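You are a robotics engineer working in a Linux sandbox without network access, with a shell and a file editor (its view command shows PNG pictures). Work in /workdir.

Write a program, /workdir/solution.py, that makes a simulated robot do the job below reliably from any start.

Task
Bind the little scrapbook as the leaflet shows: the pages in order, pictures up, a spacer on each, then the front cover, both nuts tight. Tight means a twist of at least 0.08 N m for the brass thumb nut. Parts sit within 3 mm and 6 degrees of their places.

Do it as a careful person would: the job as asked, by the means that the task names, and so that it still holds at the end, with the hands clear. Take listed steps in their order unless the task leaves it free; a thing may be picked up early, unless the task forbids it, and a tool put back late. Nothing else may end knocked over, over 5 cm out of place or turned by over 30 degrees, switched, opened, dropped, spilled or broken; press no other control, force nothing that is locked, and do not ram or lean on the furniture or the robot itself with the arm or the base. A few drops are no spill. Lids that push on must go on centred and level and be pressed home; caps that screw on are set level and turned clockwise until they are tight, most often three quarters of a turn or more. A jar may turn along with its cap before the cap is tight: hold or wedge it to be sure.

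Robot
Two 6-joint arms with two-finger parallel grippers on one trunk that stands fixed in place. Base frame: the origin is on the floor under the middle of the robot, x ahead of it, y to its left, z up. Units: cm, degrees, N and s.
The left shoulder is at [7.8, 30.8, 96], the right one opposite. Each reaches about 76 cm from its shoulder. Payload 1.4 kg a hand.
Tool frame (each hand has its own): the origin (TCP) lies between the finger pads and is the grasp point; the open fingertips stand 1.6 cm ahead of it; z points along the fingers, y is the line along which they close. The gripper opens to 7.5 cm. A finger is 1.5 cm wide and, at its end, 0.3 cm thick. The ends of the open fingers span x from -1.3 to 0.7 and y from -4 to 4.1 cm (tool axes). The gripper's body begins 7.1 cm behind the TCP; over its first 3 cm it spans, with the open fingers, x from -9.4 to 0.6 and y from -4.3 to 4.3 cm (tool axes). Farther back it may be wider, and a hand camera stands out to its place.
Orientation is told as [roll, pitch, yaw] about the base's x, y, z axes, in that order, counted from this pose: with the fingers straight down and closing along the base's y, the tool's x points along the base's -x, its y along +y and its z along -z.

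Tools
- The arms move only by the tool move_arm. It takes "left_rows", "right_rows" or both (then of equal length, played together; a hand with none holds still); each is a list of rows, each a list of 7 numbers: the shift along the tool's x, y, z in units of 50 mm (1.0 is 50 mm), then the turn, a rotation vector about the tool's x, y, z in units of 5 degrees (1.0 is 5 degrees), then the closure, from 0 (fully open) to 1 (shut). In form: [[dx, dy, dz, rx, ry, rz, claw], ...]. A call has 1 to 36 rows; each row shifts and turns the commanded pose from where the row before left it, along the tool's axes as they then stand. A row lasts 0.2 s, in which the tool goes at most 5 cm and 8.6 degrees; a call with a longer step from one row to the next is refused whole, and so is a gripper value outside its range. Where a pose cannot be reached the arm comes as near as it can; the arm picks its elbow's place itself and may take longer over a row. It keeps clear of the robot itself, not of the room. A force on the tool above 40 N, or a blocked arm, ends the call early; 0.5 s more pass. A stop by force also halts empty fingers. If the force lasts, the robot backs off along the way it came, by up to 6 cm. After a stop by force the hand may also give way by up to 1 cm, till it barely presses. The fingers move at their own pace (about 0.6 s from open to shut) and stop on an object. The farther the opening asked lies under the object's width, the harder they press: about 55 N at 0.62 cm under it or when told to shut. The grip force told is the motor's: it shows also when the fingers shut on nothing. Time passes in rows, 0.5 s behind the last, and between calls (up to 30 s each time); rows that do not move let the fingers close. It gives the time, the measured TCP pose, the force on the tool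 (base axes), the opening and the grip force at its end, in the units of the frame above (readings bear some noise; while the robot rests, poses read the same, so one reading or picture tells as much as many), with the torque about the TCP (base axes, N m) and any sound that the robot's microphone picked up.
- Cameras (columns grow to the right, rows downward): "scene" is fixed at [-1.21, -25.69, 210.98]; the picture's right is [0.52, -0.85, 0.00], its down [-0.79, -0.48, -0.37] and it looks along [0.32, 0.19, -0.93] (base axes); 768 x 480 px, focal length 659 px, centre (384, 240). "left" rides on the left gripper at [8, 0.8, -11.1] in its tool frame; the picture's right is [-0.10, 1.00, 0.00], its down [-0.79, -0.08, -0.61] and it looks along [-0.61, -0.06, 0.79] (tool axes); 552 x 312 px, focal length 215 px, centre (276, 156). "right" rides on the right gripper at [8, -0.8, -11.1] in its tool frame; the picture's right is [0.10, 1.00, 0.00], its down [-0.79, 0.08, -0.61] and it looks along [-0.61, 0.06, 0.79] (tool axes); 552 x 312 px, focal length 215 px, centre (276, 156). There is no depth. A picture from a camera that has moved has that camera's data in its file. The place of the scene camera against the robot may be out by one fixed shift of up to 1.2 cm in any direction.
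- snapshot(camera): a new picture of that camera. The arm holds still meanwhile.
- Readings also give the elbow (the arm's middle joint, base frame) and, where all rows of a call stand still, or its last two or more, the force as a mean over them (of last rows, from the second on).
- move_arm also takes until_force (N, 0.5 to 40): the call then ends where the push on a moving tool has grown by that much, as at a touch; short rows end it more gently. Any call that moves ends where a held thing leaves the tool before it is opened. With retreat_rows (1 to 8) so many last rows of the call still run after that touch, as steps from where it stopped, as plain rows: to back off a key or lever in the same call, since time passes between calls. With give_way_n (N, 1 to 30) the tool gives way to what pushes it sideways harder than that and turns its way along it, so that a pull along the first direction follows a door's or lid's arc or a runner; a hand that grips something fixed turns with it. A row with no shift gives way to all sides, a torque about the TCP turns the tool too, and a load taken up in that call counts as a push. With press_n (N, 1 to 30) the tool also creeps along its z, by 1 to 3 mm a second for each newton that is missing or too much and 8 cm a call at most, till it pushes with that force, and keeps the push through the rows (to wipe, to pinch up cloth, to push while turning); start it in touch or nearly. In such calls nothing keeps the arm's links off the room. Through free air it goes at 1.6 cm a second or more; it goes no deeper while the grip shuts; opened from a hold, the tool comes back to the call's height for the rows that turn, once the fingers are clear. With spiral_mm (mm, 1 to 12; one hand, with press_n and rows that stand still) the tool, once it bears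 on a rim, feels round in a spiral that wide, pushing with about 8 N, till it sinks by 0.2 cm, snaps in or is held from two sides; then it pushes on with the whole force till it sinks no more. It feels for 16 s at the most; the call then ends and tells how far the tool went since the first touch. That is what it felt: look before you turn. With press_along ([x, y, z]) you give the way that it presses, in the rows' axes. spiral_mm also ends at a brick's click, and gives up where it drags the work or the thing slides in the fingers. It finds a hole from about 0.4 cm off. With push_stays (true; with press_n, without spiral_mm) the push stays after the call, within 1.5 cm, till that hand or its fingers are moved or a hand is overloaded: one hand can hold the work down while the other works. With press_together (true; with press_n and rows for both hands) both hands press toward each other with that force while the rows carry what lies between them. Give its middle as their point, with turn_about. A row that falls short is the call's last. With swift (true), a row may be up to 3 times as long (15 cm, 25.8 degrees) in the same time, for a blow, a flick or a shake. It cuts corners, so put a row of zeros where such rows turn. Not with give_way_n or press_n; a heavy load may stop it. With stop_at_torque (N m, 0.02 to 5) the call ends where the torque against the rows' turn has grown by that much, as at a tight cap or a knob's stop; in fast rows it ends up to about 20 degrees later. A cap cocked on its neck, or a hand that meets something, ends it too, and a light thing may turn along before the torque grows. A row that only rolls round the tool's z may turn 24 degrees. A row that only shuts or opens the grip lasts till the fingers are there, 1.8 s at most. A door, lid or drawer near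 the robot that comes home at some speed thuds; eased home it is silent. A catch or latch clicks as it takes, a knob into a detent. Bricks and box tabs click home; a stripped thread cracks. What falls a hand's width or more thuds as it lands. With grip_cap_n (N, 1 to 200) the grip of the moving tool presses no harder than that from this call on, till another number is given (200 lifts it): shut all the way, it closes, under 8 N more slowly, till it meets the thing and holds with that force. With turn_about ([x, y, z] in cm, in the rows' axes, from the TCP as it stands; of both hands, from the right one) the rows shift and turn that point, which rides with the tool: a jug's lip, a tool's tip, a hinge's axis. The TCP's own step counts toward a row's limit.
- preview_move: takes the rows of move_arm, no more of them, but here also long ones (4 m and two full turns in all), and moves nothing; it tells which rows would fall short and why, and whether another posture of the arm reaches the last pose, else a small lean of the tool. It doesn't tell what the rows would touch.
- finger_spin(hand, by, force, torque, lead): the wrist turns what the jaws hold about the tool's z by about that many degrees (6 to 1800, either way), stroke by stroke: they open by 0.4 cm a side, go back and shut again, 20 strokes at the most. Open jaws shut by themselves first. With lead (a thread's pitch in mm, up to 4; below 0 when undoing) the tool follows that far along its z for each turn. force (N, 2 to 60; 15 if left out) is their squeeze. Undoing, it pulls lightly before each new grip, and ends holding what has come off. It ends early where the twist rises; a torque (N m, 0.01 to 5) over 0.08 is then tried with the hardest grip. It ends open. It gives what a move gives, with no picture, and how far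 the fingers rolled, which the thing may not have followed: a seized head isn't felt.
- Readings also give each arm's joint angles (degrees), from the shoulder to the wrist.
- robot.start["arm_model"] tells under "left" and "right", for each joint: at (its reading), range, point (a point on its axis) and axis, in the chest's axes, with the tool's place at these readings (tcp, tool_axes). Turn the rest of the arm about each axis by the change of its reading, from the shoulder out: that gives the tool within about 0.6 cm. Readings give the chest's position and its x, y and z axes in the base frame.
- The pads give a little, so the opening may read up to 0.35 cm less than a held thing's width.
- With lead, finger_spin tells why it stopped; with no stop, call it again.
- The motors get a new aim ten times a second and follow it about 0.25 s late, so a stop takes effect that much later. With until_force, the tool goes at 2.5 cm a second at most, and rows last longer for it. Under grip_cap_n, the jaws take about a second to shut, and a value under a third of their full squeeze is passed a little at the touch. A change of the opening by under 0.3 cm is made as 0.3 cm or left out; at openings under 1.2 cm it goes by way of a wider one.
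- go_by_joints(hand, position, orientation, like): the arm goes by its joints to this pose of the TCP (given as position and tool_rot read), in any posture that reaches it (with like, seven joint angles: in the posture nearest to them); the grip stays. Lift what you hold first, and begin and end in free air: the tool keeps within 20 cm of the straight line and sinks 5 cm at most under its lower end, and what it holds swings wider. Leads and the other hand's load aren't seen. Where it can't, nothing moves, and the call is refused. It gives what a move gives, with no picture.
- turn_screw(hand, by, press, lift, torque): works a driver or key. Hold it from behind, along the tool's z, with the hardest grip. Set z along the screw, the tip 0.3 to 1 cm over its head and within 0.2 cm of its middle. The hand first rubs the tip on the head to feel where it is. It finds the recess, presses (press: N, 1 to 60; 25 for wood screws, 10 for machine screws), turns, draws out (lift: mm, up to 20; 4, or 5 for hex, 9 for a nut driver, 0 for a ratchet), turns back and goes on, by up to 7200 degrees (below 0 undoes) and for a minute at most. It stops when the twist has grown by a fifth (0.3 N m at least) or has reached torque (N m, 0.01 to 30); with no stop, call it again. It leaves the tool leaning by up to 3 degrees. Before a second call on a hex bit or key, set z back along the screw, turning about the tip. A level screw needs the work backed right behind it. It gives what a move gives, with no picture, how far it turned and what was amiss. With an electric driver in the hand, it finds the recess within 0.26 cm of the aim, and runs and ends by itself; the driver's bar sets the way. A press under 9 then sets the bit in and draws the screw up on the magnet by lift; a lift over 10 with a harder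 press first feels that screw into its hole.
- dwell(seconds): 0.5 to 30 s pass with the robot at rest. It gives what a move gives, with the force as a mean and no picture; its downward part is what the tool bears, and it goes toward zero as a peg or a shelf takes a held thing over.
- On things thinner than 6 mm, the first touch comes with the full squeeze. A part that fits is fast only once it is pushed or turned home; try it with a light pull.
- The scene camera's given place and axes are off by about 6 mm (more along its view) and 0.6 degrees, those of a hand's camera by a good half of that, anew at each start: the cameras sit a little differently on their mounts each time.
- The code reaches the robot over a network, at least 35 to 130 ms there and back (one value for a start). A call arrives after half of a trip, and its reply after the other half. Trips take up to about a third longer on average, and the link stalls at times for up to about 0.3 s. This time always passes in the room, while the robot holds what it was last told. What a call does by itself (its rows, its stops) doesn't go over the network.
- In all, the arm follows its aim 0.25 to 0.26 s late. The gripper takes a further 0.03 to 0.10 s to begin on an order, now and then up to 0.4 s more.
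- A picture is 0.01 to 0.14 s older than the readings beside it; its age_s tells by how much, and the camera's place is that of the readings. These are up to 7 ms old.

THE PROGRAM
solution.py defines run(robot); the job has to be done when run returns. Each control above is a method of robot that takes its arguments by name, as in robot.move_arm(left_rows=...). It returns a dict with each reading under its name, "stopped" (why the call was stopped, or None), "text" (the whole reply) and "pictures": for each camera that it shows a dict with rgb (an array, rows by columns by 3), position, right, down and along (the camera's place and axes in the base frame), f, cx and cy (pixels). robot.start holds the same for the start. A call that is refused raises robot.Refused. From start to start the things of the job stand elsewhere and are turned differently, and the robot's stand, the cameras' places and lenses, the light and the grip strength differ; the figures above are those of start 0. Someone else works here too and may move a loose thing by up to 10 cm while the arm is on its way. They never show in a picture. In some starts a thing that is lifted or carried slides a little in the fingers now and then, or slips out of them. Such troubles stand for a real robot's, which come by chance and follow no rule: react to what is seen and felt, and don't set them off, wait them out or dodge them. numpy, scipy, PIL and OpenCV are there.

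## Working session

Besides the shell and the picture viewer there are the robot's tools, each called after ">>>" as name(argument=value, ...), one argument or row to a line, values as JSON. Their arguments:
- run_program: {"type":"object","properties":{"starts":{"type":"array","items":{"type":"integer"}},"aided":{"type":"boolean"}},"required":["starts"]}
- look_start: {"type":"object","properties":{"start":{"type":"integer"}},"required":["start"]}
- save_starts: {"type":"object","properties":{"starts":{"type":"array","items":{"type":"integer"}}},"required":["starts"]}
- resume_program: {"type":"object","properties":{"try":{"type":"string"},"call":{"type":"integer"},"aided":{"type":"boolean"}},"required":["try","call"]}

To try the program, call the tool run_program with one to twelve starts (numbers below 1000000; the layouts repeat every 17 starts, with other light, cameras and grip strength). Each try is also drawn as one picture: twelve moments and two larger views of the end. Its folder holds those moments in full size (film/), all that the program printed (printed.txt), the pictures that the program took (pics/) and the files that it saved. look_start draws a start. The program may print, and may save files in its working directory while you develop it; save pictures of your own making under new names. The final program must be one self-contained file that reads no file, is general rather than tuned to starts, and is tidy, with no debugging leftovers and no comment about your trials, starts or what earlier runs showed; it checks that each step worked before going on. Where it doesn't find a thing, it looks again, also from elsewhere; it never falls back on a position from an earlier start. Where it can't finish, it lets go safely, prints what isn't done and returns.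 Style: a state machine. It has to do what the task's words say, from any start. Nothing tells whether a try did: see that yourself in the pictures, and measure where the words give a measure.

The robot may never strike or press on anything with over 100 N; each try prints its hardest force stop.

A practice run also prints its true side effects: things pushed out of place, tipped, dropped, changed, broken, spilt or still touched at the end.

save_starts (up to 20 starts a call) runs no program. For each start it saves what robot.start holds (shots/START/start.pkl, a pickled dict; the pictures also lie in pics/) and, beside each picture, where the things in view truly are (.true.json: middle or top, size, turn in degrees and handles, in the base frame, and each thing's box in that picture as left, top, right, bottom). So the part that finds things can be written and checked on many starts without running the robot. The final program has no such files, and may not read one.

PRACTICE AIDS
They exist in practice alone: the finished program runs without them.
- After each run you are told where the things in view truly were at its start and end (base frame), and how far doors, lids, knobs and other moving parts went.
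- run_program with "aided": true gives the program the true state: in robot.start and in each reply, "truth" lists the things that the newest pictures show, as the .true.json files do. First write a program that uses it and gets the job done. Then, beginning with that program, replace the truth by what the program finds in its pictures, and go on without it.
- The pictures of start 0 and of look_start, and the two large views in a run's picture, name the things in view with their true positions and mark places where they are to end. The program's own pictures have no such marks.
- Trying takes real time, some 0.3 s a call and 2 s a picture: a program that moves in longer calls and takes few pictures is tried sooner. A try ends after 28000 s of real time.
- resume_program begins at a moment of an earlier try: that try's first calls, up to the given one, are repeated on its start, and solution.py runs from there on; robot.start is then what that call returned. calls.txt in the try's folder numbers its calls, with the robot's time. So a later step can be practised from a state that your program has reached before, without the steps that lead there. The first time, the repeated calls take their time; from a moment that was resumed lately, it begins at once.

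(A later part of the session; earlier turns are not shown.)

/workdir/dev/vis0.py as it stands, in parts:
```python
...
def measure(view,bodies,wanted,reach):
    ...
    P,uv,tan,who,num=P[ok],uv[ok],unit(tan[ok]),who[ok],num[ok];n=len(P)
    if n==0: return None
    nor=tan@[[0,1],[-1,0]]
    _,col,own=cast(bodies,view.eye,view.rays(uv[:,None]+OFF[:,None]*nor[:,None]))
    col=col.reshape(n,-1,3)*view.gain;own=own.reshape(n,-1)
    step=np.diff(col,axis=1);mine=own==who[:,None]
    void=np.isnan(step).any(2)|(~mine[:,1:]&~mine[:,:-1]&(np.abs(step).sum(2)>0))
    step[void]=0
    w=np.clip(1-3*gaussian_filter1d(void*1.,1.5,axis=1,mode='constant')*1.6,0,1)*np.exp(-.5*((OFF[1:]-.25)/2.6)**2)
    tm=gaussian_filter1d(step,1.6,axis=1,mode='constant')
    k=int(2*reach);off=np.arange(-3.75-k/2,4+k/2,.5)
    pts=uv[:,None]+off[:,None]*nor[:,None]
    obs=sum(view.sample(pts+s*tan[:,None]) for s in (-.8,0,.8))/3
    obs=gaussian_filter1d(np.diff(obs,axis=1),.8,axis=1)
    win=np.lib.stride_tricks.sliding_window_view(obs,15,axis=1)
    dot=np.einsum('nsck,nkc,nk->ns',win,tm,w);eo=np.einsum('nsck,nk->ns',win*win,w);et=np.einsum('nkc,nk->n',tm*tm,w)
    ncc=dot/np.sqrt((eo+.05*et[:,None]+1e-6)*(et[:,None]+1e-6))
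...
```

```bash
cd /workdir; cat dev/lib1.py; cat dev/reach.py; cat dev/sheet.py
```

```text
import numpy as np, time, pickle
from scipy.spatial.transform import Rotation as Rot
R0=np.diag([-1.,1,-1])
def rotm(rpy): return Rot.from_euler('xyz',rpy,degrees=True).as_matrix()@R0
def Rt(yaw,al=0,be=0):
    return Rot.from_euler('y',-be,degrees=True).as_matrix()@Rot.from_euler('x',al,degrees=True).as_matrix()@rotm([0,0,yaw])
def rows_to(p,R,p2,R2,claw,step=4.0,ang=8.0,nmin=1):
    rv=Rot.from_matrix(R.T@R2).as_rotvec()
    n=int(max(nmin,np.ceil(np.linalg.norm(p2-p)/step),np.ceil(np.degrees(np.linalg.norm(rv))/ang)))
    rows=[];Rc=R.copy()
    for i in range(n):
        d=Rc.T@(p2-p)/n
        rows.append([*(d/5),*(np.degrees(rv)/n/5),claw])
        Rc=Rc@Rot.from_rotvec(rv/n).as_matrix()
    return [[float(x) for x in r] for r in rows]
class Log:
    def __init__(s,robot): s.r=robot;s.log=[dict(name='start',args={},res=robot.start)];s.start=robot.start;s.Refused=robot.Refused;s.note=None
    def __getattr__(s,n):
        def f(**k):
            r=getattr(s.r,n)(**k); s.log.append(dict(name=n,args=k,res=r,note=s.note)); return r
        return f
    def save(s): pickle.dump(s.log,open('log.pkl','wb'))
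class Arm:
    def __init__(s,robot,h):
        s.r=robot;s.h=h;s.last=robot.start;s.p,s.R=s.pose();s.claw=0
    def pose(s): return np.array(s.last[s.h+'_position']),rotm(s.last[s.h+'_tool_rot'])
    def go(s,p,R=None,claw=None,step=4.,ang=8.,nmin=1,**k):
        p=np.array(p,float);R=s.R if R is None else R
        if claw is not None: s.claw=claw
        rows=rows_to(s.p,s.R,p,R,s.claw,step,ang,nmin)
        s.r.note=(s.h,p,R)
        while rows:
            s.last=s.r.move_arm(**{s.h+'_rows':rows[:36]},**k);rows=rows[36:]
        s.p,s.R=p,R
        if s.last['stopped'] or 'out of reach' in s.last['text']:
            print('STOP',s.last['stopped'],[l for l in s.last['text'].split('\n') if 'reach' in l])
        return s.last
    def snap(s): return s.r.snapshot(camera=s.h)
    def show(s,tag=''):
        r=s.last;h=s.h
        print(tag,r['time_s'],np.round(np.array(r[h+'_position'])-s.p,2),np.round(np.degrees(Rot.from_matrix(s.pose()[1]@s.R.T).as_rotvec()),1),r[h+'_contact_force'],[a for i,a in enumerate(r[h+'_joint angles']) if i!=2],r[h+'_width'],r[h+'_finger_force'])
class Kin:
    def __init__(s,start,hand):
        m=start['arm_model'][hand]; k=[0,1,3,4,5,6]
        s.at=np.array(m['at'])[k]; s.rng=np.array(m['range'])[k]
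        c=np.array(start['chest position'])
        s.pt=np.array(m['point'])[k]+c; s.ax=np.array(m['axis'])[k]
        s.ax/=np.linalg.norm(s.ax,axis=1)[:,None]
        s.tcp=np.array(m['tcp'])+c; s.R=np.array(m['tool_axes']).T
    def fk(s,q,jac=False):
        R=np.eye(3);t=np.zeros(3);A=[];P=[]
        for i in range(6):
            a=R@s.ax[i];p=R@s.pt[i]+t;A.append(a);P.append(p)
            Q=Rot.from_rotvec(a*np.radians(q[i]-s.at[i])).as_matrix()
            R=Q@R;t=Q@(t-p)+p
        p=R@s.tcp+t;Rt=R@s.R
        if jac:
            J=np.array([np.r_[np.cross(a,p-o),a] for a,o in zip(A,P)]).T
            return p,Rt,J,np.array(P)
        return p,Rt
    def ik(s,p,R,q0,it=60,lim=True):
        q=np.array(q0,float)
        for _ in range(it):
            pc,Rc,J,_=s.fk(q,True)
            e=np.r_[p-pc,20*Rot.from_matrix(R@Rc.T).as_rotvec()]
            J=J.copy();J[3:]*=20
            if np.linalg.norm(e)<1e-3: break
            dq=np.degrees(np.linalg.solve(J.T@J+0.3*np.eye(6),J.T@e))
            dq*=min(1,15/np.abs(dq).max())
            q=q+dq
            if lim: q=np.clip(q,s.rng[:,0],s.rng[:,1])
        return q,np.linalg.norm(e)
def path(A,poses,claws=None,**k):
    rows=[];p,R=A.p,A.R
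    for i,(p2,R2) in enumerate(poses):
        if claws is not None: A.claw=claws[i]
        rows+=rows_to(p,R,p2,R2,A.claw,4.9,8.5);p,R=p2,R2
    A.r.note=(A.h,p,R);A.p,A.R=p,R
    A.last=A.r.move_arm(**{A.h+'_rows':rows},**k)
    if A.last['stopped'] or 'out of reach' in A.last['text']: print('STOP',A.last['stopped'],[l for l in A.last['text'].split('\n') if 'reach' in l])
def joints(A): return np.array(A.last[A.h+'_joint angles'])[[0,1,3,4,5,6]]
import sys;sys.path.insert(0,'dev')
from kin import *
s=pickle.load(open(f'shots/2/start.pkl','rb'))
K={h:Kin(s,h) for h in ['left','right']}
np.set_printoptions(precision=2,suppress=True,linewidth=150)
for h in K:
    p,R,J,P=K[h].fk([0,0,90,90,90,0],True);print(h,P,p,R,J[3:].T)
# closed-form IK
def aik(h,p,R):
    sh=np.array([6,30. if h=='left' else -30,96])
    z=R[:,2]; w=p-R@np.array([4.4,0,16.6])   # on the j5 axis
    d=w-sh; a=np.arctan2(d[1],d[0]); r=np.hypot(d[0],d[1])
    er=np.array([np.cos(a),np.sin(a),0]); et=np.array([-np.sin(a),np.cos(a),0])
    side=np.arcsin(z@et); pitch=np.arctan2(z@er,-z[2])
    u=np.array([r-2-7.4*np.sin(pitch), d[2]+7.4*np.cos(pitch)])
    L1,L2=26.4,np.hypot(24.5,6);D=np.linalg.norm(u)
    c=(D*D-L1*L1-L2*L2)/(2*L1*L2)
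    if c>1: return None
    e=np.arccos(c); j3=np.degrees(e+np.arctan2(6,24.5))
    j2=np.degrees(np.arctan2(u[0],u[1])-np.arctan2(L2*np.sin(e),L1+L2*np.cos(e)))
    j4=180-np.degrees(pitch)-j2-j3
    ax5=er*np.cos(pitch)+np.array([0,0,1])*np.sin(pitch)
    x=-R[:,0]; j6=np.degrees(np.arctan2(np.cross(ax5,x)@(-z),ax5@x))
    return np.array([np.degrees(a),j2,j3,j4,np.degrees(side),j6])
def ok(h,p,R):
    q=aik(h,p,R)
    return q is not None and q[2]>26 and abs(q[3])<85 and abs(q[5])<113
def Rt(yaw,al,be=0):
    return Rot.from_euler('y',-be,degrees=True).as_matrix()@Rot.from_euler('x',al,degrees=True).as_matrix()@rotm([0,0,yaw])
if __name__=='__main__':
  q=[20,40,60,60,80,30]
  for h in K: print(aik(h,*K[h].fk(q)))
  def rng(h,ps,yaw,be):
    a=[al for al in range(-50,51,2) if all(ok(h,np.array(p),Rt(yaw,al,be)) for p in ps)]
    return f'{min(a)}..{max(a)}' if a else '-'
  for bx,by in [(47,-15),(52,-5),(47,-5),(47,-10),(47,5),(52,-10),(37,5),(47,0)]:
    print('board',bx,by)
    for name,(dx,dy),g in [('green',(4.2,15),2),('yellow',(4.2,29.5),2),('front',(4.2,-16.6),2),('sp4',(-5.5,-30),None)]:
        gy=g if g is not None else 0; py=g if g is not None else 4.7
        ps=[(bx+dx,by+dy+gy,76.5),(bx+2.5,by+py,77),(bx+2.5,by+py,81.5)]
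        print('  ',name.ljust(7),' '.join(f'{h[0]}{yaw:+d}:'+('/'.join(rng(h,ps,yaw,be) for be in (0,8))).ljust(17) for h in K for yaw in (-90,90)))
import pickle,sys,cv2,numpy as np
def pics(run):
    log=pickle.load(open(f'{run}/log.pkl','rb'))
    return [(i,c,p) for i,e in enumerate(log) if i>0 for c,p in e['res'].get('pictures',{}).items()]
def sheet(ims,out,cols=3,sc=1):
    ims=list(ims)
    while len(ims)%cols: ims.append(ims[0]*0)
    im=np.vstack([np.hstack(ims[i:i+cols]) for i in range(0,len(ims),cols)])
    if sc!=1: im=cv2.resize(im,None,fx=sc,fy=sc,interpolation=cv2.INTER_CUBIC)
    cv2.imwrite(out,im)
if __name__=='__main__':
    P=pics(sys.argv[1]);idx=eval(sys.argv[2]);o=[]
    for k in idx:
        im=P[k][2]['rgb'][:,:,::-1].copy();cv2.putText(im,f'{k}:{P[k][0]}',(5,20),0,.6,(0,255,255),2);o.append(cv2.resize(im,(552,312)) if im.shape[0]!=312 else im)
    sheet(o,'v/a.png',int(sys.argv[3]),float(sys.argv[4]))
```

View /workdir/start0/pics/000_scene.png

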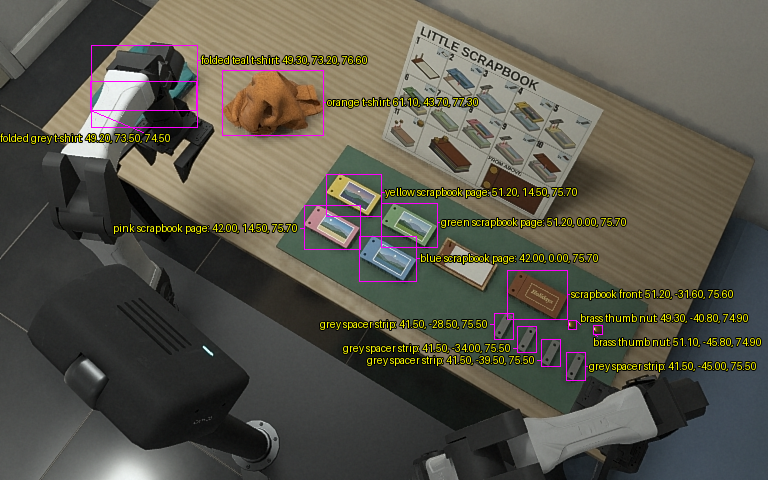

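```bash
cd /workdir; python dev/sheet.py runs/005_start12 "[0,3,6,9,12,15,18,20,22]" 3 1; ls runs/005_start12; cat solution.py | tail -60
```

```text
calls.txt
film
film.png
log.pkl
pics
printed.txt
solution.py
        s.ax/=np.linalg.norm(s.ax,axis=1)[:,None]
        s.tcp=np.array(m['tcp'])+c; s.R=np.array(m['tool_axes']).T
    def fk(s,q,jac=False):
        R=np.eye(3);t=np.zeros(3);A=[];P=[]
        for i in range(6):
            a=R@s.ax[i];p=R@s.pt[i]+t;A.append(a);P.append(p)
            Q=Rot.from_rotvec(a*np.radians(q[i]-s.at[i])).as_matrix()
            R=Q@R;t=Q@(t-p)+p
        p=R@s.tcp+t;Rt=R@s.R
        if jac:
            J=np.array([np.r_[np.cross(a,p-o),a] for a,o in zip(A,P)]).T
            return p,Rt,J,np.array(P)
        return p,Rt
    def ik(s,p,R,q0,it=60,lim=True):
        q=np.array(q0,float)
        for _ in range(it):
            pc,Rc,J,_=s.fk(q,True)
            e=np.r_[p-pc,20*Rot.from_matrix(R@Rc.T).as_rotvec()]
            J=J.copy();J[3:]*=20
            if np.linalg.norm(e)<1e-3: break
            dq=np.degrees(np.linalg.solve(J.T@J+0.3*np.eye(6),J.T@e))
            dq*=min(1,15/np.abs(dq).max())
            q=q+dq
            if lim: q=np.clip(q,s.rng[:,0],s.rng[:,1])
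        return q,np.linalg.norm(e)
def path(A,poses,claws=None,**k):
    rows=[];p,R=A.p,A.R
    for i,(p2,R2) in enumerate(poses):
        if claws is not None: A.claw=claws[i]
        rows+=rows_to(p,R,p2,R2,A.claw,4.9,8.5);p,R=p2,R2
    A.r.note=(A.h,p,R);A.p,A.R=p,R
    A.last=A.r.move_arm(**{A.h+'_rows':rows},**k)
    if A.last['stopped'] or 'out of reach' in A.last['text']: print('STOP',A.last['stopped'],[l for l in A.last['text'].split('\n') if 'reach' in l])
def joints(A): return np.array(A.last[A.h+'_joint angles'])[[0,1,3,4,5,6]]
def run(robot):
    robot=Log(robot)
    try: main(robot)
    finally: robot.save()
def main(robot):
    L=Arm(robot,'left');Rr=Arm(robot,'right')
    bx,by=47,-5
    rng=np.random.default_rng(0)
    for A,p0,R in ((L,[32,15,92],Rt(-90,-22,4)),(Rr,[32,-20,92],Rt(90,20,2))):
        K=Kin(robot.start,A.h)
        A.go(p0,R)
        P=np.array([bx+2.5,by+4.7,83.]);A.go(P,R)
        q,e=K.ik(P,R,joints(A));qu,e=K.ik(P+[0,0,2],R,q);d=q-qu;print(q.round(1),d.round(2))
        d=np.where(d<-0.05,-1,1)*np.maximum(abs(d),[1.2,2.8,2.5,2.5,1.8,1.8]);print(d.round(2),K.fk(q-d)[0]-P)
        for mode,n in (('a',2),('b',5),('c',10)):
            for k in range(7):
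                qq,e=K.ik(P+(rng.uniform(-.15,.15,3) if k>3 else 0),R,q)
                path(A,[K.fk(qq-d*.5),K.fk(qq-d),K.fk(qq-d)]+[K.fk(qq-d*(1-(i+1)/n)) for i in range(n)])
                robot.note=(mode,A.p,A.R);A.snap()
                if mode=='b':
                    A.go(A.p-[0,0,.4],nmin=2);robot.note=('b+',A.p,A.R);A.snap()
        for k in range(6):
            path(A,[K.fk(q-d*.5),K.fk(q-d),K.fk(q-d)]+[K.fk(q-d*(1-(i+1)/5)) for i in range(5)]+[(P-[0,0,.4],R)])
            robot.note=('through',A.p,A.R);A.snap()
        A.go(p0)
        if A is L: A.go([28,35,95],Rt(0))
```

View /workdir/v/a.png

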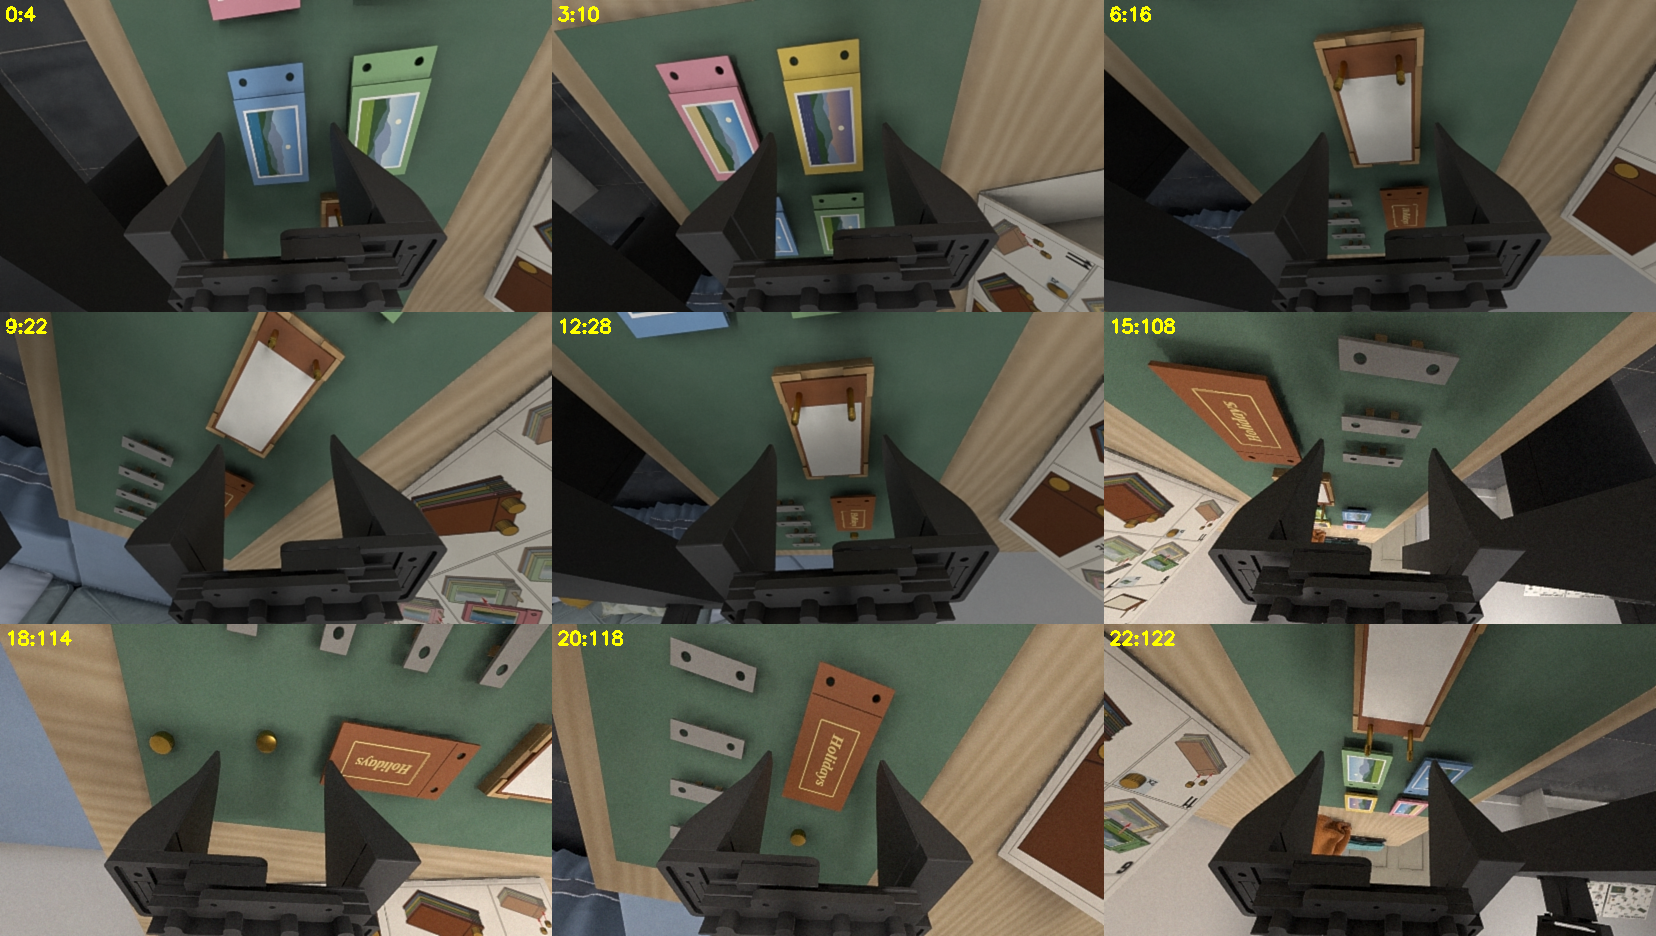

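```bash
cd /workdir; df -h . | tail -1; ls runs/005_start12/pics | head -8; head -c 700 runs/005_start12/pics/004_left.json; echo; head -8 runs/005_start12/calls.txt | cut -c1-200
python - <<'E'
import pickle
log=pickle.load(open('runs/005_start12/log.pkl','rb'))
print([k for k in log[0]['res']]); print(log[3]['res']['text']); print({k:v for k,v in log[4]['res']['pictures']['left'].items() if k!='rgb'})
import json
print(json.load(open('shots/7/pics/000_scene.true.json')) if False else '')
E
ls shots/7 shots/7/*
```

```text
/dev/vda        252G  1.7G   80G   3% /
000_left.json
000_left.png
000_right.json
000_right.png
000_scene.json
000_scene.png
005_left.json
005_left.png

1 2.2 s move_arm
2 5.3 s move_arm
3 6.7 s move_arm
4 6.8 s snapshot
5 8.0 s move_arm
6 8.0 s snapshot
7 9.6 s move_arm
8 9.7 s snapshot
['stopped', 'text', 'time_s', 'left_position', 'left_tool_rot', 'left_contact_force', 'left_wrist_torque', 'left_width', 'left_finger_force', 'left_joint angles', 'left_elbow', 'right_position', 'right_tool_rot', 'right_contact_force', 'right_wrist_torque', 'right_width', 'right_finger_force', 'right_joint angles', 'right_elbow', 'chest position', 'chest axes', 'pictures', 'arm_model']
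time_s: 6.7
left_position: [32.08, 21.07, 80.56]
left_tool_rot: [0.6, 0.1, -90.1]
left_contact_force: [0.4, 0.4, 0.6]
left_wrist_torque: [0.02, 0.02, -0.01]
left_width: 7.5
left_finger_force: 0.0
left_joint angles: [27.2, 17.7, 0.0, 127.1, 34.7, 90.3, -62.8]
left_elbow: [14.91, 25.4, 121.08]
right_position: [27.42, -35.25, 95.32]
right_tool_rot: [-0.8, 0.3, -0.1]
right_contact_force: [-0.5, 0.4, -0.2]
right_wrist_torque: [0.0, 0.01, -0.01]
right_width: 7.5
right_finger_force: 0.0
right_joint angles: [-11.0, -1.4, 0.0, 112.1, 69.4, 90.8, -10.9]
right_elbow: [7.3, -30.3, 122.42]
left joints allow a turn about the tool's z of: [50.0, -190.0]
chest position: [0.0, -0.01, 95.99]
chest axes: [[1.0, 0.0, 0.0], [0.0, 1.0, 0.0], [0.0, 0.0, 1.0]]
{'position': array([32.75, 29.11, 91.56]), 'right': array([ 0.9951, -0.0977,  0.0108]), 'down': array([-0.084 , -0.7881,  0.6098]), 'along': array([-0.0511, -0.6077, -0.7925]), 'f': 214.8, 'cx': 276.0, 'cy': 156.0, 'age_s': 0.11}

shots/7/start.pkl

shots/7:
pics
start.pkl

shots/7/pics:
000_left.json
000_left.png
000_left.true.json
000_right.json
000_right.png
000_right.true.json
000_scene.json
000_scene.png
000_scene.true.jsonhead: cannot open 'runs/005_start12/pics/004_left.json' for reading: No such file or directory
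```

```bash
cd /workdir; cat > src/a_geom.py <<'E'
"""Binds the little scrapbook: four pages with a spacer on each, the front cover, two thumb nuts.

The hand cameras find everything. Models of the things are fitted to the edges in each picture,
and one Kalman filter holds the poses of the things together with the errors of the arms' readings.
A state machine picks, threads and screws, and checks each step in a picture before it goes on.
Units are cm and degrees; the turns inside pose changes are radians.
"""
import itertools

import cv2
import numpy as np
from scipy.linalg import block_diag
from scipy.ndimage import gaussian_filter1d
from scipy.spatial import ConvexHull
from scipy.spatial.transform import Rotation

# ---------------------------------------------------------------- geometry

X, Y, Z = np.eye(3)
FINGERS_DOWN = np.diag([-1.0, 1.0, -1.0])


def rotation(vector):
    return cv2.Rodrigues(np.asarray(vector, float))[0]


def turn(axis, degrees):
    return rotation(np.radians(degrees) * np.asarray(axis, float))


def pose(rot=np.eye(3), at=(0, 0, 0)):
    matrix = np.eye(4)
    matrix[:3, :3], matrix[:3, 3] = rot, at
    return matrix


def inv(matrix):
    return pose(matrix[:3, :3].T, -matrix[:3, :3].T @ matrix[:3, 3])


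def apply(matrix, points):
    return np.asarray(points, float) @ matrix[:3, :3].T + matrix[:3, 3]


def raised(matrix, height):
    return pose(at=height * Z) @ matrix


def nudge(matrix, change):
    """The pose shifted by change[:3] and turned by change[3:] about its own origin."""
    return pose(rotation(change[3:]) @ matrix[:3, :3], matrix[:3, 3] + change[:3])


def change_between(start, end):
    """The change that nudges start into end."""
    return np.r_[end[:3, 3] - start[:3, 3], Rotation.from_matrix(end[:3, :3] @ start[:3, :3].T).as_rotvec()]


def carried_to(lever):
    """Turns a change told at one point into the same motion told at the point + lever."""
    matrix = np.eye(6)
    matrix[:3, 3:] = np.cross(np.eye(3), lever).T
    return matrix


def heading(matrix):
    return np.degrees(np.arctan2(matrix[1, 0], matrix[0, 0]))


def tilt(matrix):
    return np.degrees(np.arccos(np.clip(matrix[2, 2], -1, 1)))


def unit(vectors):
    return vectors / np.maximum(np.linalg.norm(vectors, axis=-1, keepdims=True), 1e-9)


def spread(shift, degrees):
    """Six standard deviations of a pose, from one or three each for its place and its turn."""
    return np.r_[np.broadcast_to(shift, 3), np.radians(np.broadcast_to(degrees, 3))]


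E
cat > src/b_belief.py <<'E'
# ---------------------------------------------------------------- belief

class Belief:
    """Mean and covariance of all that is estimated, in blocks of six numbers."""

    def __init__(self):
        self.mean, self.cov = np.zeros(0), np.zeros((0, 0))

    def add(self, deviations):
        self.mean = np.r_[self.mean, np.zeros(6)]
        self.cov = block_diag(self.cov, np.diag(np.square(deviations)))
        return slice(len(self.mean) - 6, len(self.mean))

    def loosen(self, slot, deviations):
        self.cov[slot, slot] += np.diag(np.square(deviations))

    def fade(self, slot, keep, deviations):
        """Keeps a share of what is known of a block and lets the rest go back to the given spread."""
        self.mean[slot] *= keep
        self.cov[slot] *= keep
        self.cov[:, slot] *= keep
        self.loosen(slot, np.sqrt(1 - keep ** 2) * deviations)

    def tell(self, index, value, deviation):
        """Takes in a measurement of one number."""
        gain = self.cov[index] / (self.cov[index, index] + deviation ** 2)
        self.mean = self.mean + gain * (value - self.mean[index])
        self.cov = self.cov - np.outer(gain, self.cov[index])


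class Frame:
    """An uncertain pose, told against a parent frame or, without one, against the robot's base."""

    def __init__(self, belief, parent=None, anchor=np.eye(4), deviations=np.zeros(6)):
        self.belief, self.parent, self.anchor = belief, parent, anchor
        self.slot = belief.add(deviations)

    @property
    def local(self):
        return nudge(self.anchor, self.belief.mean[self.slot])

    @property
    def pose(self):
        return self.parent.pose @ self.local if self.parent else self.local

    def motion(self, point):
        """How the frame moves, told at a point in base axes, as the belief's numbers change."""
        rows = self.parent.motion(point) if self.parent else np.zeros((6, len(self.belief.mean)))
        axes = self.parent.pose[:3, :3] if self.parent else np.eye(3)
        rows[:, self.slot] += carried_to(point - self.pose[:3, 3]) @ np.kron(np.eye(2), axes)
        return rows

    def put(self, parent, local, deviations):
        """Forgets where the frame was and sets it anew."""
        self.parent, self.anchor = parent, local
        self.belief.fade(self.slot, 0, deviations)

    def hand_to(self, parent):
        """Keeps the frame where it is, but lets it ride with another parent from now on."""
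        here = self.pose
        mix = np.eye(len(self.belief.mean))
        mix[self.slot] = np.kron(np.eye(2), parent.pose[:3, :3].T) @ (
            self.motion(here[:3, 3]) - parent.motion(here[:3, 3]))
        self.belief.cov = mix @ self.belief.cov @ mix.T
        self.parent, self.anchor = parent, inv(parent.pose) @ here
        self.belief.mean[self.slot] = 0

    def loosen(self, shift, degrees):
        self.belief.loosen(self.slot, spread(shift, degrees))


E
cat > src/c_models.py <<'E'
# ---------------------------------------------------------------- models
# A flat part has its origin under the middle between its holes, and y points to its hole end.

UNKNOWN = (np.nan,) * 3
COLOURS = dict(board=(58, 84, 68), table=(125, 106, 84), wood=(135, 105, 68), cover=(115, 68, 45),
               white=(165, 165, 163), gold=(190, 160, 90), brass=(85, 62, 18), spacer=(112, 106, 106),
               blue=(78, 112, 150), yellow=(170, 145, 60), green=(105, 140, 98), pink=(175, 115, 130),
               finger=(36, 35, 37))
HOLES = np.array([[-1.8, 0, 0], [1.8, 0, 0]])
HOLE_RADIUS, POST_RADIUS, POST_TOP, BACK_TOP = 0.3, 0.24, 3.5, 0.4
NUT_RADIUS, NUT_HEIGHT = 0.8, 1.0
BOARD = (-17.5, 12.5, -42.7, 33.3)
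REST_LEVEL, BOARD_LEVEL, TABLE_LEVEL = 0.0, -1.0, -1.9
BOOK_HEIGHT = 75.4


class Solid:
    """A convex solid, perhaps with upright holes and with rectangles printed on its level faces."""

    def __init__(self, corners, colour, holes=(), prints=(), shade=0.6):
        self.corners = np.array(corners, float)
        faces = np.unique(ConvexHull(self.corners).equations.round(7), axis=0)
        self.normals, self.offsets = faces[:, :3], -faces[:, 3]
        self.colour, self.holes, self.prints, self.shade = np.array(colour, float), holes, prints, shade

    def span(self, origin, rays):
        """Where the rays enter and leave, and by which face they enter."""
        rate = rays @ self.normals.T
        rate[rate == 0] = 1e-12
        reach = (self.offsets - self.normals @ origin) / rate
        entries = np.where(rate < 0, reach, -np.inf)
        return entries.max(1), np.where(rate > 0, reach, np.inf).min(1), entries.argmax(1)

    def cast(self, origin, rays):
        """Which rays hit, at what depth, and the colour there."""
        near, far, face = self.span(origin, rays)
        hit = np.flatnonzero((near < far) & (near > 0))
        entry, leave = (origin + depth[hit, None] * rays[hit] for depth in (near, far))
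        level, stopped = np.abs(self.normals[face[hit], 2]) > 0.9, np.ones(len(hit), bool)
        colour = np.tile(self.colour, (len(hit), 1))
        for (x0, x1, y0, y1), ink in self.prints:
            colour[level & (entry[:, 0] > x0) & (entry[:, 0] < x1) & (entry[:, 1] > y0) & (entry[:, 1] < y1)] = ink
        for middle in self.holes:
            enters, leaves = (np.hypot(*(points - middle)[:, :2].T) < HOLE_RADIUS for points in (entry, leave))
            stopped &= ~(enters & leaves)
            level &= ~enters
        colour[~level] *= self.shade
        return hit[stopped], near[hit][stopped], colour[stopped]


def block(x0, x1, y0, y1, z0, z1, colour, **more):
    return Solid(list(itertools.product((x0, x1), (y0, y1), (z0, z1))), colour, **more)


def rod(middle, radius, z0, z1, colour, **more):
    return Solid(np.vstack([ring(middle + z * Z, radius * 1.01, 16)[:, :3] for z in (z0, z1)]), colour, **more)


def line(start, end, count):
    """Edge points along a line, each with its direction."""
    start, end = np.array(start, float), np.array(end, float)
    return np.c_[start + (np.arange(count)[:, None] + 0.5) / count * (end - start),
                 np.tile(unit(end - start), (count, 1))]


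def outline(x0, x1, y0, y1, z, gap=0.55):
    corners = np.array([(x0, y0, z), (x1, y0, z), (x1, y1, z), (x0, y1, z), (x0, y0, z)])
    return np.vstack([line(a, b, int(np.ceil(np.linalg.norm(b - a) / gap))) for a, b in zip(corners, corners[1:])])


def ring(middle, radius, count):
    angle = np.linspace(0, 2 * np.pi, count, endpoint=False)
    out = np.c_[np.cos(angle), np.sin(angle), 0 * angle]
    return np.c_[middle + radius * out, np.cross(Z, out)]


def inset(rectangle, by):
    return tuple(np.add(rectangle, (by, -by, by, -by)))


class Shape:
    """Solids, the edges worth measuring on them, and upright rods whose flanks count as edges too."""

    def __init__(self, colour, solids, edges=(), rods=(), thickness=0.0, shiny=False):
        self.colour, self.solids, self.rods = np.array(colour, float), solids, rods
        self.fixed_edges, self.thickness, self.shiny = np.vstack([np.zeros((0, 6)), *edges]), thickness, shiny
        corners = np.vstack([solid.corners for solid in solids])
        self.low, self.high = corners.min(0), corners.max(0)
        self.middle = (self.low + self.high) / 2
        self.bounds = block(*np.c_[self.low - 0.01, self.high + 0.01].ravel(), UNKNOWN)

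    def edges(self, eye):
        edges = [self.fixed_edges]
        for middle, radius, z0, z1, count in self.rods:
            toward = (eye - middle) * (1, 1, 0)
            near = min(radius / np.linalg.norm(toward), 1)
            for side in (-1, 1):
                foot = middle + radius * (near * unit(toward) + side * np.sqrt(1 - near ** 2) * np.cross(Z, unit(toward)))
                edges.append(line(foot + z0 * Z, foot + z1 * Z, count))
        return np.vstack(edges)


def hole_rims(z):
    return [ring(middle + z * Z, HOLE_RADIUS, 10) for middle in HOLES]


def page_shape(colour):
    strip, leaf, frame = (-2.8, 2.8, -1.2, 0.9), (-2.8, 2.8, -10.3, -1.2), (-2.22, 2.22, -9.38, -2.14)
    return Shape(colour, [block(*strip, 0, 0.2, colour, holes=HOLES),
                          block(*leaf, 0, 0.5, colour, prints=[(frame, COLOURS['white']), (inset(frame, 0.2), UNKNOWN)])],
                 [outline(*strip, 0.2, 0.45), outline(*leaf, 0.5), outline(*frame, 0.5), *hole_rims(0.2)], thickness=0.2)


def spacer_shape():
    strip = (-2.8, 2.8, -0.85, 0.85)
    return Shape(COLOURS['spacer'], [block(*strip, 0, 0.3, COLOURS['spacer'], holes=HOLES)],
                 [outline(*strip, 0.3, 0.35), *hole_rims(0.3)], thickness=0.3)


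def front_shape():
    brown, cover, frame = COLOURS['cover'], (-2.9, 2.9, -10.5, 1.0), (-1.645, 1.645, -9.14, -2.65)
    prints = [(frame, COLOURS['gold']), (inset(frame, 0.1), brown), ((-2.9, 2.9, -1.14, -1.08), np.multiply(brown, 0.5))]
    return Shape(brown, [block(*cover, 0, 0.4, brown, holes=HOLES, prints=prints)],
                 [outline(*cover, 0.4), outline(*frame, 0.4), line((-2.9, -1.08, 0.4), (2.9, -1.08, 0.4), 10),
                  *hole_rims(0.4)], thickness=0.4)


def nut_shape():
    centre = np.zeros(3)
    return Shape(COLOURS['brass'], [rod(centre, NUT_RADIUS, 0, NUT_HEIGHT, COLOURS['brass'], shade=0.9)],
                 [ring(centre, NUT_RADIUS, 24), ring(NUT_HEIGHT * Z, NUT_RADIUS, 24)],
                 rods=[(centre, NUT_RADIUS, 0.1, NUT_HEIGHT - 0.1, 4)], thickness=NUT_HEIGHT, shiny=True)


def back_shape():
    """The back cover in its cradle."""
    cover, sheet, cradle = (-2.9, 2.9, -10.5, 1.0), (-2.627, 2.627, -10.238, -1.09), (-3.4, 3.4, -11.0, 1.5)
    solids = [block(*cover, 0, BACK_TOP, COLOURS['cover'], prints=[(sheet, COLOURS['white'])]),
              block(*cradle, BOARD_LEVEL, 0, np.multiply(COLOURS['wood'], 0.85))]
    edges = [outline(*cover, BACK_TOP), outline(*sheet, BACK_TOP), outline(*cradle, 0)]
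    for x, y, (wide, long) in itertools.product(cradle[:2], cradle[2:], ((2.14, 0.435), (0.435, 2.14))):
        stop = (*sorted((x, x - np.sign(x) * wide)), *sorted((y, y - np.sign(y) * long)))
        solids.append(block(*stop, 0, 0.3, COLOURS['wood']))
        edges.append(outline(*stop, 0.3))
    return Shape(COLOURS['white'], solids, edges)


def posts_shape():
    top = POST_TOP - 0.08
    return Shape(COLOURS['brass'], [rod(foot, POST_RADIUS, BACK_TOP, top, COLOURS['brass'], shade=1) for foot in HOLES],
                 [ring(foot + top * Z, POST_RADIUS, 8) for foot in HOLES],
                 rods=[(foot, POST_RADIUS, BACK_TOP + 0.2, top - 0.1, 10) for foot in HOLES], shiny=True)


def board_shape():
    """The work board that carries the cradle, and the table round it."""
    return Shape(COLOURS['board'],
                 [block(*BOARD, TABLE_LEVEL, BOARD_LEVEL, COLOURS['wood'], prints=[(BOARD, COLOURS['board'])]),
                  block(*inset(BOARD, -20), TABLE_LEVEL - 1, TABLE_LEVEL, COLOURS['table'])],
                 [outline(*BOARD, BOARD_LEVEL, 1.5)])


def finger_shape(side):
    """One finger, with its pad in the plane y = 0 of the tool's axes."""
    tip = np.array([(0.7, 0, 1.25), (0.25, 0, 1.68), (-0.5, 0, 1.68), (-4.4, 0, -2.4), (0.7, 0, -2.4),
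                    (0.7, 0.14, 1.25), (0.7, 0.95, -2.4), (-4.4, 0.95, -2.4)]) * (1, side, 1)
    root = np.array([(0.9, -0.1, -1.6), (-3.9, -0.1, -1.6), (0.9, 1.0, -1.6), (-3.9, 1.0, -1.6),
                     (1.2, -0.1, -7), (-9.4, -0.1, -7), (1.2, 2.8, -7), (-9.4, 2.8, -7)]) * (1, side, 1)
    return Shape(COLOURS['finger'], [Solid(tip, COLOURS['finger'], shade=1), Solid(root, UNKNOWN)],
                 [line(tip[a], tip[b], count) for a, b, count in ((0, 1, 3), (1, 2, 3), (2, 3, 24), (5, 6, 20))])


def palm_shape():
    return Shape(UNKNOWN, [block(-10, 1.2, -7, 7, -10, -5.2, UNKNOWN), block(-9, 1.2, -4.5, 4.5, -22, -10, UNKNOWN)])


class Body:
    """A shape that rides with a frame."""

    def __init__(self, name, shape, frame, offset=np.eye(4)):
        self.name, self.shape, self.frame, self.offset = name, shape, frame, offset

    @property
    def pose(self):
        return self.frame.pose @ self.offset

    @property
    def middle(self):
        return apply(self.pose, self.shape.middle)


E
cat > src/d_vision.py <<'E'
# ---------------------------------------------------------------- pictures

def told_pose(picture):
    axes = np.c_[picture['right'], picture['down'], picture['along']]
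    return pose(Rotation.from_matrix(axes).as_matrix(), picture['position'])


class View:
    """A picture, the frame of its camera, and the gain that takes the models' colours to its own."""

    def __init__(self, picture, camera):
        self.rgb, self.camera, self.gain = picture['rgb'].astype(np.float32), camera, np.ones(3)
        self.focus, self.centre = picture['f'], np.array([picture['cx'], picture['cy']]) - 0.5
        self.size = np.array(self.rgb.shape[1::-1])
        self.follow()

    def follow(self):
        self.pose = self.camera.pose
        self.eye = self.pose[:3, 3]

    def project(self, points):
        seen = apply(inv(self.pose), points)
        return self.centre + self.focus * seen[..., :2] / np.maximum(seen[..., 2:], 1e-3), seen[..., 2]

    def inside(self, pixels):
        return ((pixels > 4) & (pixels < self.size - 5)).all(-1)

    def sample(self, pixels):
        pixels = pixels.astype(np.float32)
        return cv2.remap(self.rgb, pixels[..., 0], pixels[..., 1], cv2.INTER_CUBIC, borderMode=cv2.BORDER_REPLICATE)

    def cast(self, bodies, pixels):
        """What the models show at the pixels: depth, colour and the index of the body."""
        pixels = pixels.reshape(-1, 2)
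        rays = np.c_[(pixels - self.centre) / self.focus, np.ones(len(pixels))] @ self.pose[:3, :3].T
        depth, colour, owner = np.full(len(rays), np.inf), np.full(rays.shape, np.nan), np.full(len(rays), -1)
        for index, body in enumerate(bodies):
            into = inv(body.pose)
            origin, local = apply(into, self.eye), rays @ into[:3, :3].T
            near, far, _ = body.shape.bounds.span(origin, local)
            close = np.flatnonzero((near < far) & (far > 0))
            for solid in body.shape.solids if len(close) else ():
                hit, reach, paint = solid.cast(origin, local[close])
                front = reach < depth[close[hit]]
                hit = close[hit[front]]
                depth[hit], colour[hit], owner[hit] = reach[front], paint[front], index
        return depth, colour, owner

    def balance(self, bodies):
        """Sets the gain from where the models expect the board, or else from all known colours."""
        pixels = np.stack(np.meshgrid(*(np.arange(4, size, 8) for size in self.size)), -1).reshape(-1, 2)
        expected, seen = self.cast(bodies, pixels)[1], self.rgb[pixels[:, 1], pixels[:, 0]]
        board = (expected == COLOURS['board']).all(1)
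        use = board if board.sum() > 60 else np.isfinite(expected).all(1)
        if use.any():
            self.gain = np.median(seen[use] / expected[use], axis=0)

    def rates(self, points, normals, about):
        """How the points move along their normals, in pixels, as their body is nudged about a point."""
        seen = apply(inv(self.pose), points)
        shift = np.c_[normals, -(normals * seen[:, :2]).sum(1) / seen[:, 2]] @ self.pose[:3, :3].T
        shift *= self.focus / seen[:, 2:]
        return np.c_[shift, np.cross(points - about, shift)]


class Edges:
    """Edge points of one body, and the pixels at which a picture shows them."""

    def __init__(self, body, local, normals, found, trust):
        self.body, self.local, self.normals, self.found, self.trust = body, local, normals, found, trust

    def misses(self, view):
        return ((self.found - view.project(apply(self.body.pose, self.local))[0]) * self.normals).sum(1)

    def match(self, view):
        """The share of the edge points that the picture shows where the model has them."""
        return np.mean((self.trust > 0.25) & (np.abs(self.misses(view)) < 1.0))

    def equations(self, view, tolerance):
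        """Robust normal equations for the belief's numbers, damped by what a model can be trusted to."""
        place = self.body.pose
        misses, rates = self.misses(view), view.rates(apply(place, self.local), self.normals, place[:3, 3])
        weighted = rates.T * (self.trust / (1 + (misses / tolerance) ** 2) ** 2 / max(0.5, tolerance / 2) ** 2)
        damping = np.linalg.inv(np.eye(6) + weighted @ rates * spread(0.015, 0.1) ** 2)
        motion = self.body.frame.motion(place[:3, 3]) - view.camera.motion(place[:3, 3])
        return motion.T @ damping @ weighted @ rates @ motion, motion.T @ damping @ weighted @ misses


def visible_edges(view, bodies, wanted):
    """The edge points of the wanted bodies that nothing hides: body index, place on it, pixel, normal."""
    groups = []
    for body in wanted:
        place = body.pose
        edges = body.shape.edges(apply(inv(place), view.eye))
        pixels, depth = view.project(apply(place, edges[:, :3]))
        along = unit(view.project(apply(place, edges[:, :3] + 0.01 * edges[:, 3:]))[0] - pixels)
        groups.append((np.full(len(edges), bodies.index(body)), edges[:, :3], pixels, along @ [[0, 1], [-1, 0]], depth))
    who, local, pixels, normals, depth = map(np.concatenate, zip(*groups))
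    shown = (depth > 2) & view.inside(pixels)
    shown[shown] = view.cast(bodies, pixels[shown])[0] > depth[shown] - 0.12
    return who[shown], local[shown], pixels[shown], normals[shown]


def measure_edges(view, bodies, covers, wanted, reach):
    """Slides the models' colour steps along each edge's normal, up to reach pixels, to where they fit best.

    The covers (the hands) hide things, but their own outline is not used as a background.
    """
    everything = bodies + covers
    who, local, pixels, normals = visible_edges(view, everything, wanted)
    if not len(who):
        return []
    across = np.arange(-3.75, 4, 0.5)
    _, colour, owner = view.cast(everything, pixels[:, None] + across[:, None] * normals[:, None])
    colour, owner = colour.reshape(len(who), -1, 3) * view.gain, owner.reshape(len(who), -1)
    own = owner == who[:, None]
    colour[(owner >= len(bodies)) & ~own] = np.nan
    glare = np.array([body.shape.shiny * unit(body.shape.colour * view.gain) if body.shape.shiny else 0 * Z
                      for body in everything])[who, None]

    def steps(profile):
        change = np.diff(profile, axis=1)
        return change - glare * (change * glare).sum(2, keepdims=True)

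    model = steps(colour)
    void = np.isnan(model).any(2) | (~own[:, 1:] & ~own[:, :-1] & (np.abs(model).sum(2) > 0))
    model[void] = 0
    window = np.clip(1 - 4.8 * gaussian_filter1d(void * 1.0, 1.5, axis=1, mode='constant'), 0, 1)
    window *= np.exp(-0.5 * ((across[1:] - 0.25) / 2.6) ** 2)
    usable = (np.linalg.norm(model[:, 7], axis=1) > 12 * view.gain.mean()) & (window[:, 7] > 0.5)
    model = gaussian_filter1d(model, 1.6, axis=1, mode='constant')

    shifts = np.arange(-2 * reach, 2 * reach + 1) / 2
    spots = pixels[:, None] + np.arange(-3.75 - reach, 4 + reach, 0.5)[:, None] * normals[:, None]
    sideways = (normals @ [[0, 1], [-1, 0]])[:, None]
    seen = gaussian_filter1d(steps(sum(view.sample(spots + k * sideways) for k in (-0.8, 0, 0.8)) / 3), 0.8, axis=1)
    seen = np.lib.stride_tricks.sliding_window_view(seen, model.shape[1], axis=1)
    seen_power = np.einsum('nsck,nsck,nk->ns', seen, seen, window)
    model_power = np.einsum('nkc,nkc,nk->n', model, model, window)[:, None] + 1e-6
    likeness = np.einsum('nsck,nkc->ns', seen, model * window[..., None]) / np.sqrt(
        (seen_power + 0.05 * model_power) * model_power)
    each, best = np.arange(len(who)), np.clip((likeness - 0.15 * (shifts / reach) ** 2).argmax(1), 1, len(shifts) - 2)
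    before, peak, after = (likeness[each, best + k] for k in (-1, 0, 1))
    shift = shifts[best] + 0.5 * np.clip(0.5 * (before - after) / np.minimum(before - 2 * peak + after, -1e-6), -1, 1)
    trust = np.clip((peak - 0.6) / 0.25, 0, 1) * np.clip(np.sqrt(seen_power[each, best]) / (9 * view.gain.mean()), 0, 1)
    found = pixels + shift[:, None] * normals
    groups = [(body, usable & (who == everything.index(body))) for body in wanted]
    return [Edges(body, local[mine], normals[mine], found[mine], trust[mine]) for body, mine in groups if mine.sum() >= 8]


def colour_features(rgb):
    logs = np.log(np.maximum(rgb, 0) + 4)
    return np.stack([logs[..., 0] - logs[..., 1], logs[..., 2] - logs[..., 1], logs.mean(-1)], -1)


def colour_pattern(shape, gap, size):
    """Seen from above about its middle: where a shape has its own colour, and a rim where it has not."""
    offsets = (np.arange(size) - size // 2) * gap
    points = shape.middle + np.stack(np.meshgrid(offsets, offsets, [0]), -1).reshape(-1, 3)
    eye, depth, colour = shape.middle + 1000 * Z, np.full(len(points), np.inf), np.zeros(points.shape)
    for solid in shape.solids:
        hit, reach, paint = solid.cast(eye, points - eye)
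        front = reach < depth[hit]
        depth[hit[front]], colour[hit[front]] = reach[front], paint[front]
    own = (colour == shape.colour).all(1).reshape(size, size).astype(np.float32)
    near = cv2.dilate(own, cv2.getStructuringElement(cv2.MORPH_ELLIPSE, (2 * round(0.9 / gap) + 1,) * 2))
    return own, (near - own) * np.isfinite(colour).all(1).reshape(size, size).astype(np.float32)


def colour_guesses(view, shape, plane, zone, hidden, count):
    """Poses in a zone of a level plane at which the picture has the shape's colour pattern, best first."""
    gap = 0.2 if shape.shiny else 0.25
    xs, ys = np.arange(*zone[:2], gap), np.arange(*zone[2:], gap)
    pixels, depth = view.project(apply(plane, np.stack(np.meshgrid(xs, ys, [0]), -1)[:, :, 0]))
    free = view.inside(pixels) & (depth > 2) & (depth < 70)
    free[free] = ~hidden(pixels[free])
    unlike = colour_features(view.sample(pixels) / view.gain) - colour_features(shape.colour)
    unlike /= (0.2, 0.4, 0.7) if shape.shiny else (0.13, 0.15, 0.4)
    alike, free = (np.exp(-0.5 * (unlike ** 2).sum(2)) * free).astype(np.float32), free.astype(np.float32)
    size = 2 * round((np.linalg.norm((shape.high - shape.low)[:2]) / 2 + 1) / gap) + 1
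    pattern, best, angles = colour_pattern(shape, gap, size), np.zeros(free.shape), np.zeros(free.shape)
    for angle in [0] if shape.shiny else range(0, 360, 10):
        spin, shares = cv2.getRotationMatrix2D((size // 2, size // 2), -angle, 1), []
        for mask in pattern:
            mask = cv2.warpAffine(mask, spin, (size, size)) / mask.sum()
            total, shown = (cv2.filter2D(image, -1, mask, borderType=cv2.BORDER_CONSTANT) for image in (alike, free))
            shares.append(total / np.maximum(shown, 0.7))
        score = shares[0] - shares[1]
        angles[score > best] = angle
        best = np.maximum(best, score)
    guesses = []
    while len(guesses) < count and best.max() > 0.2:
        row, column = np.unravel_index(best.argmax(), best.shape)
        guesses.append(plane @ pose(turn(Z, angles[row, column]), (xs[column], ys[row], 0))
                       @ pose(at=-shape.middle * (1, 1, 0)))
        cv2.circle(best, (int(column), int(row)), round(1.6 / gap), 0, -1)
    return guesses


E
```

```text
(no output)
```

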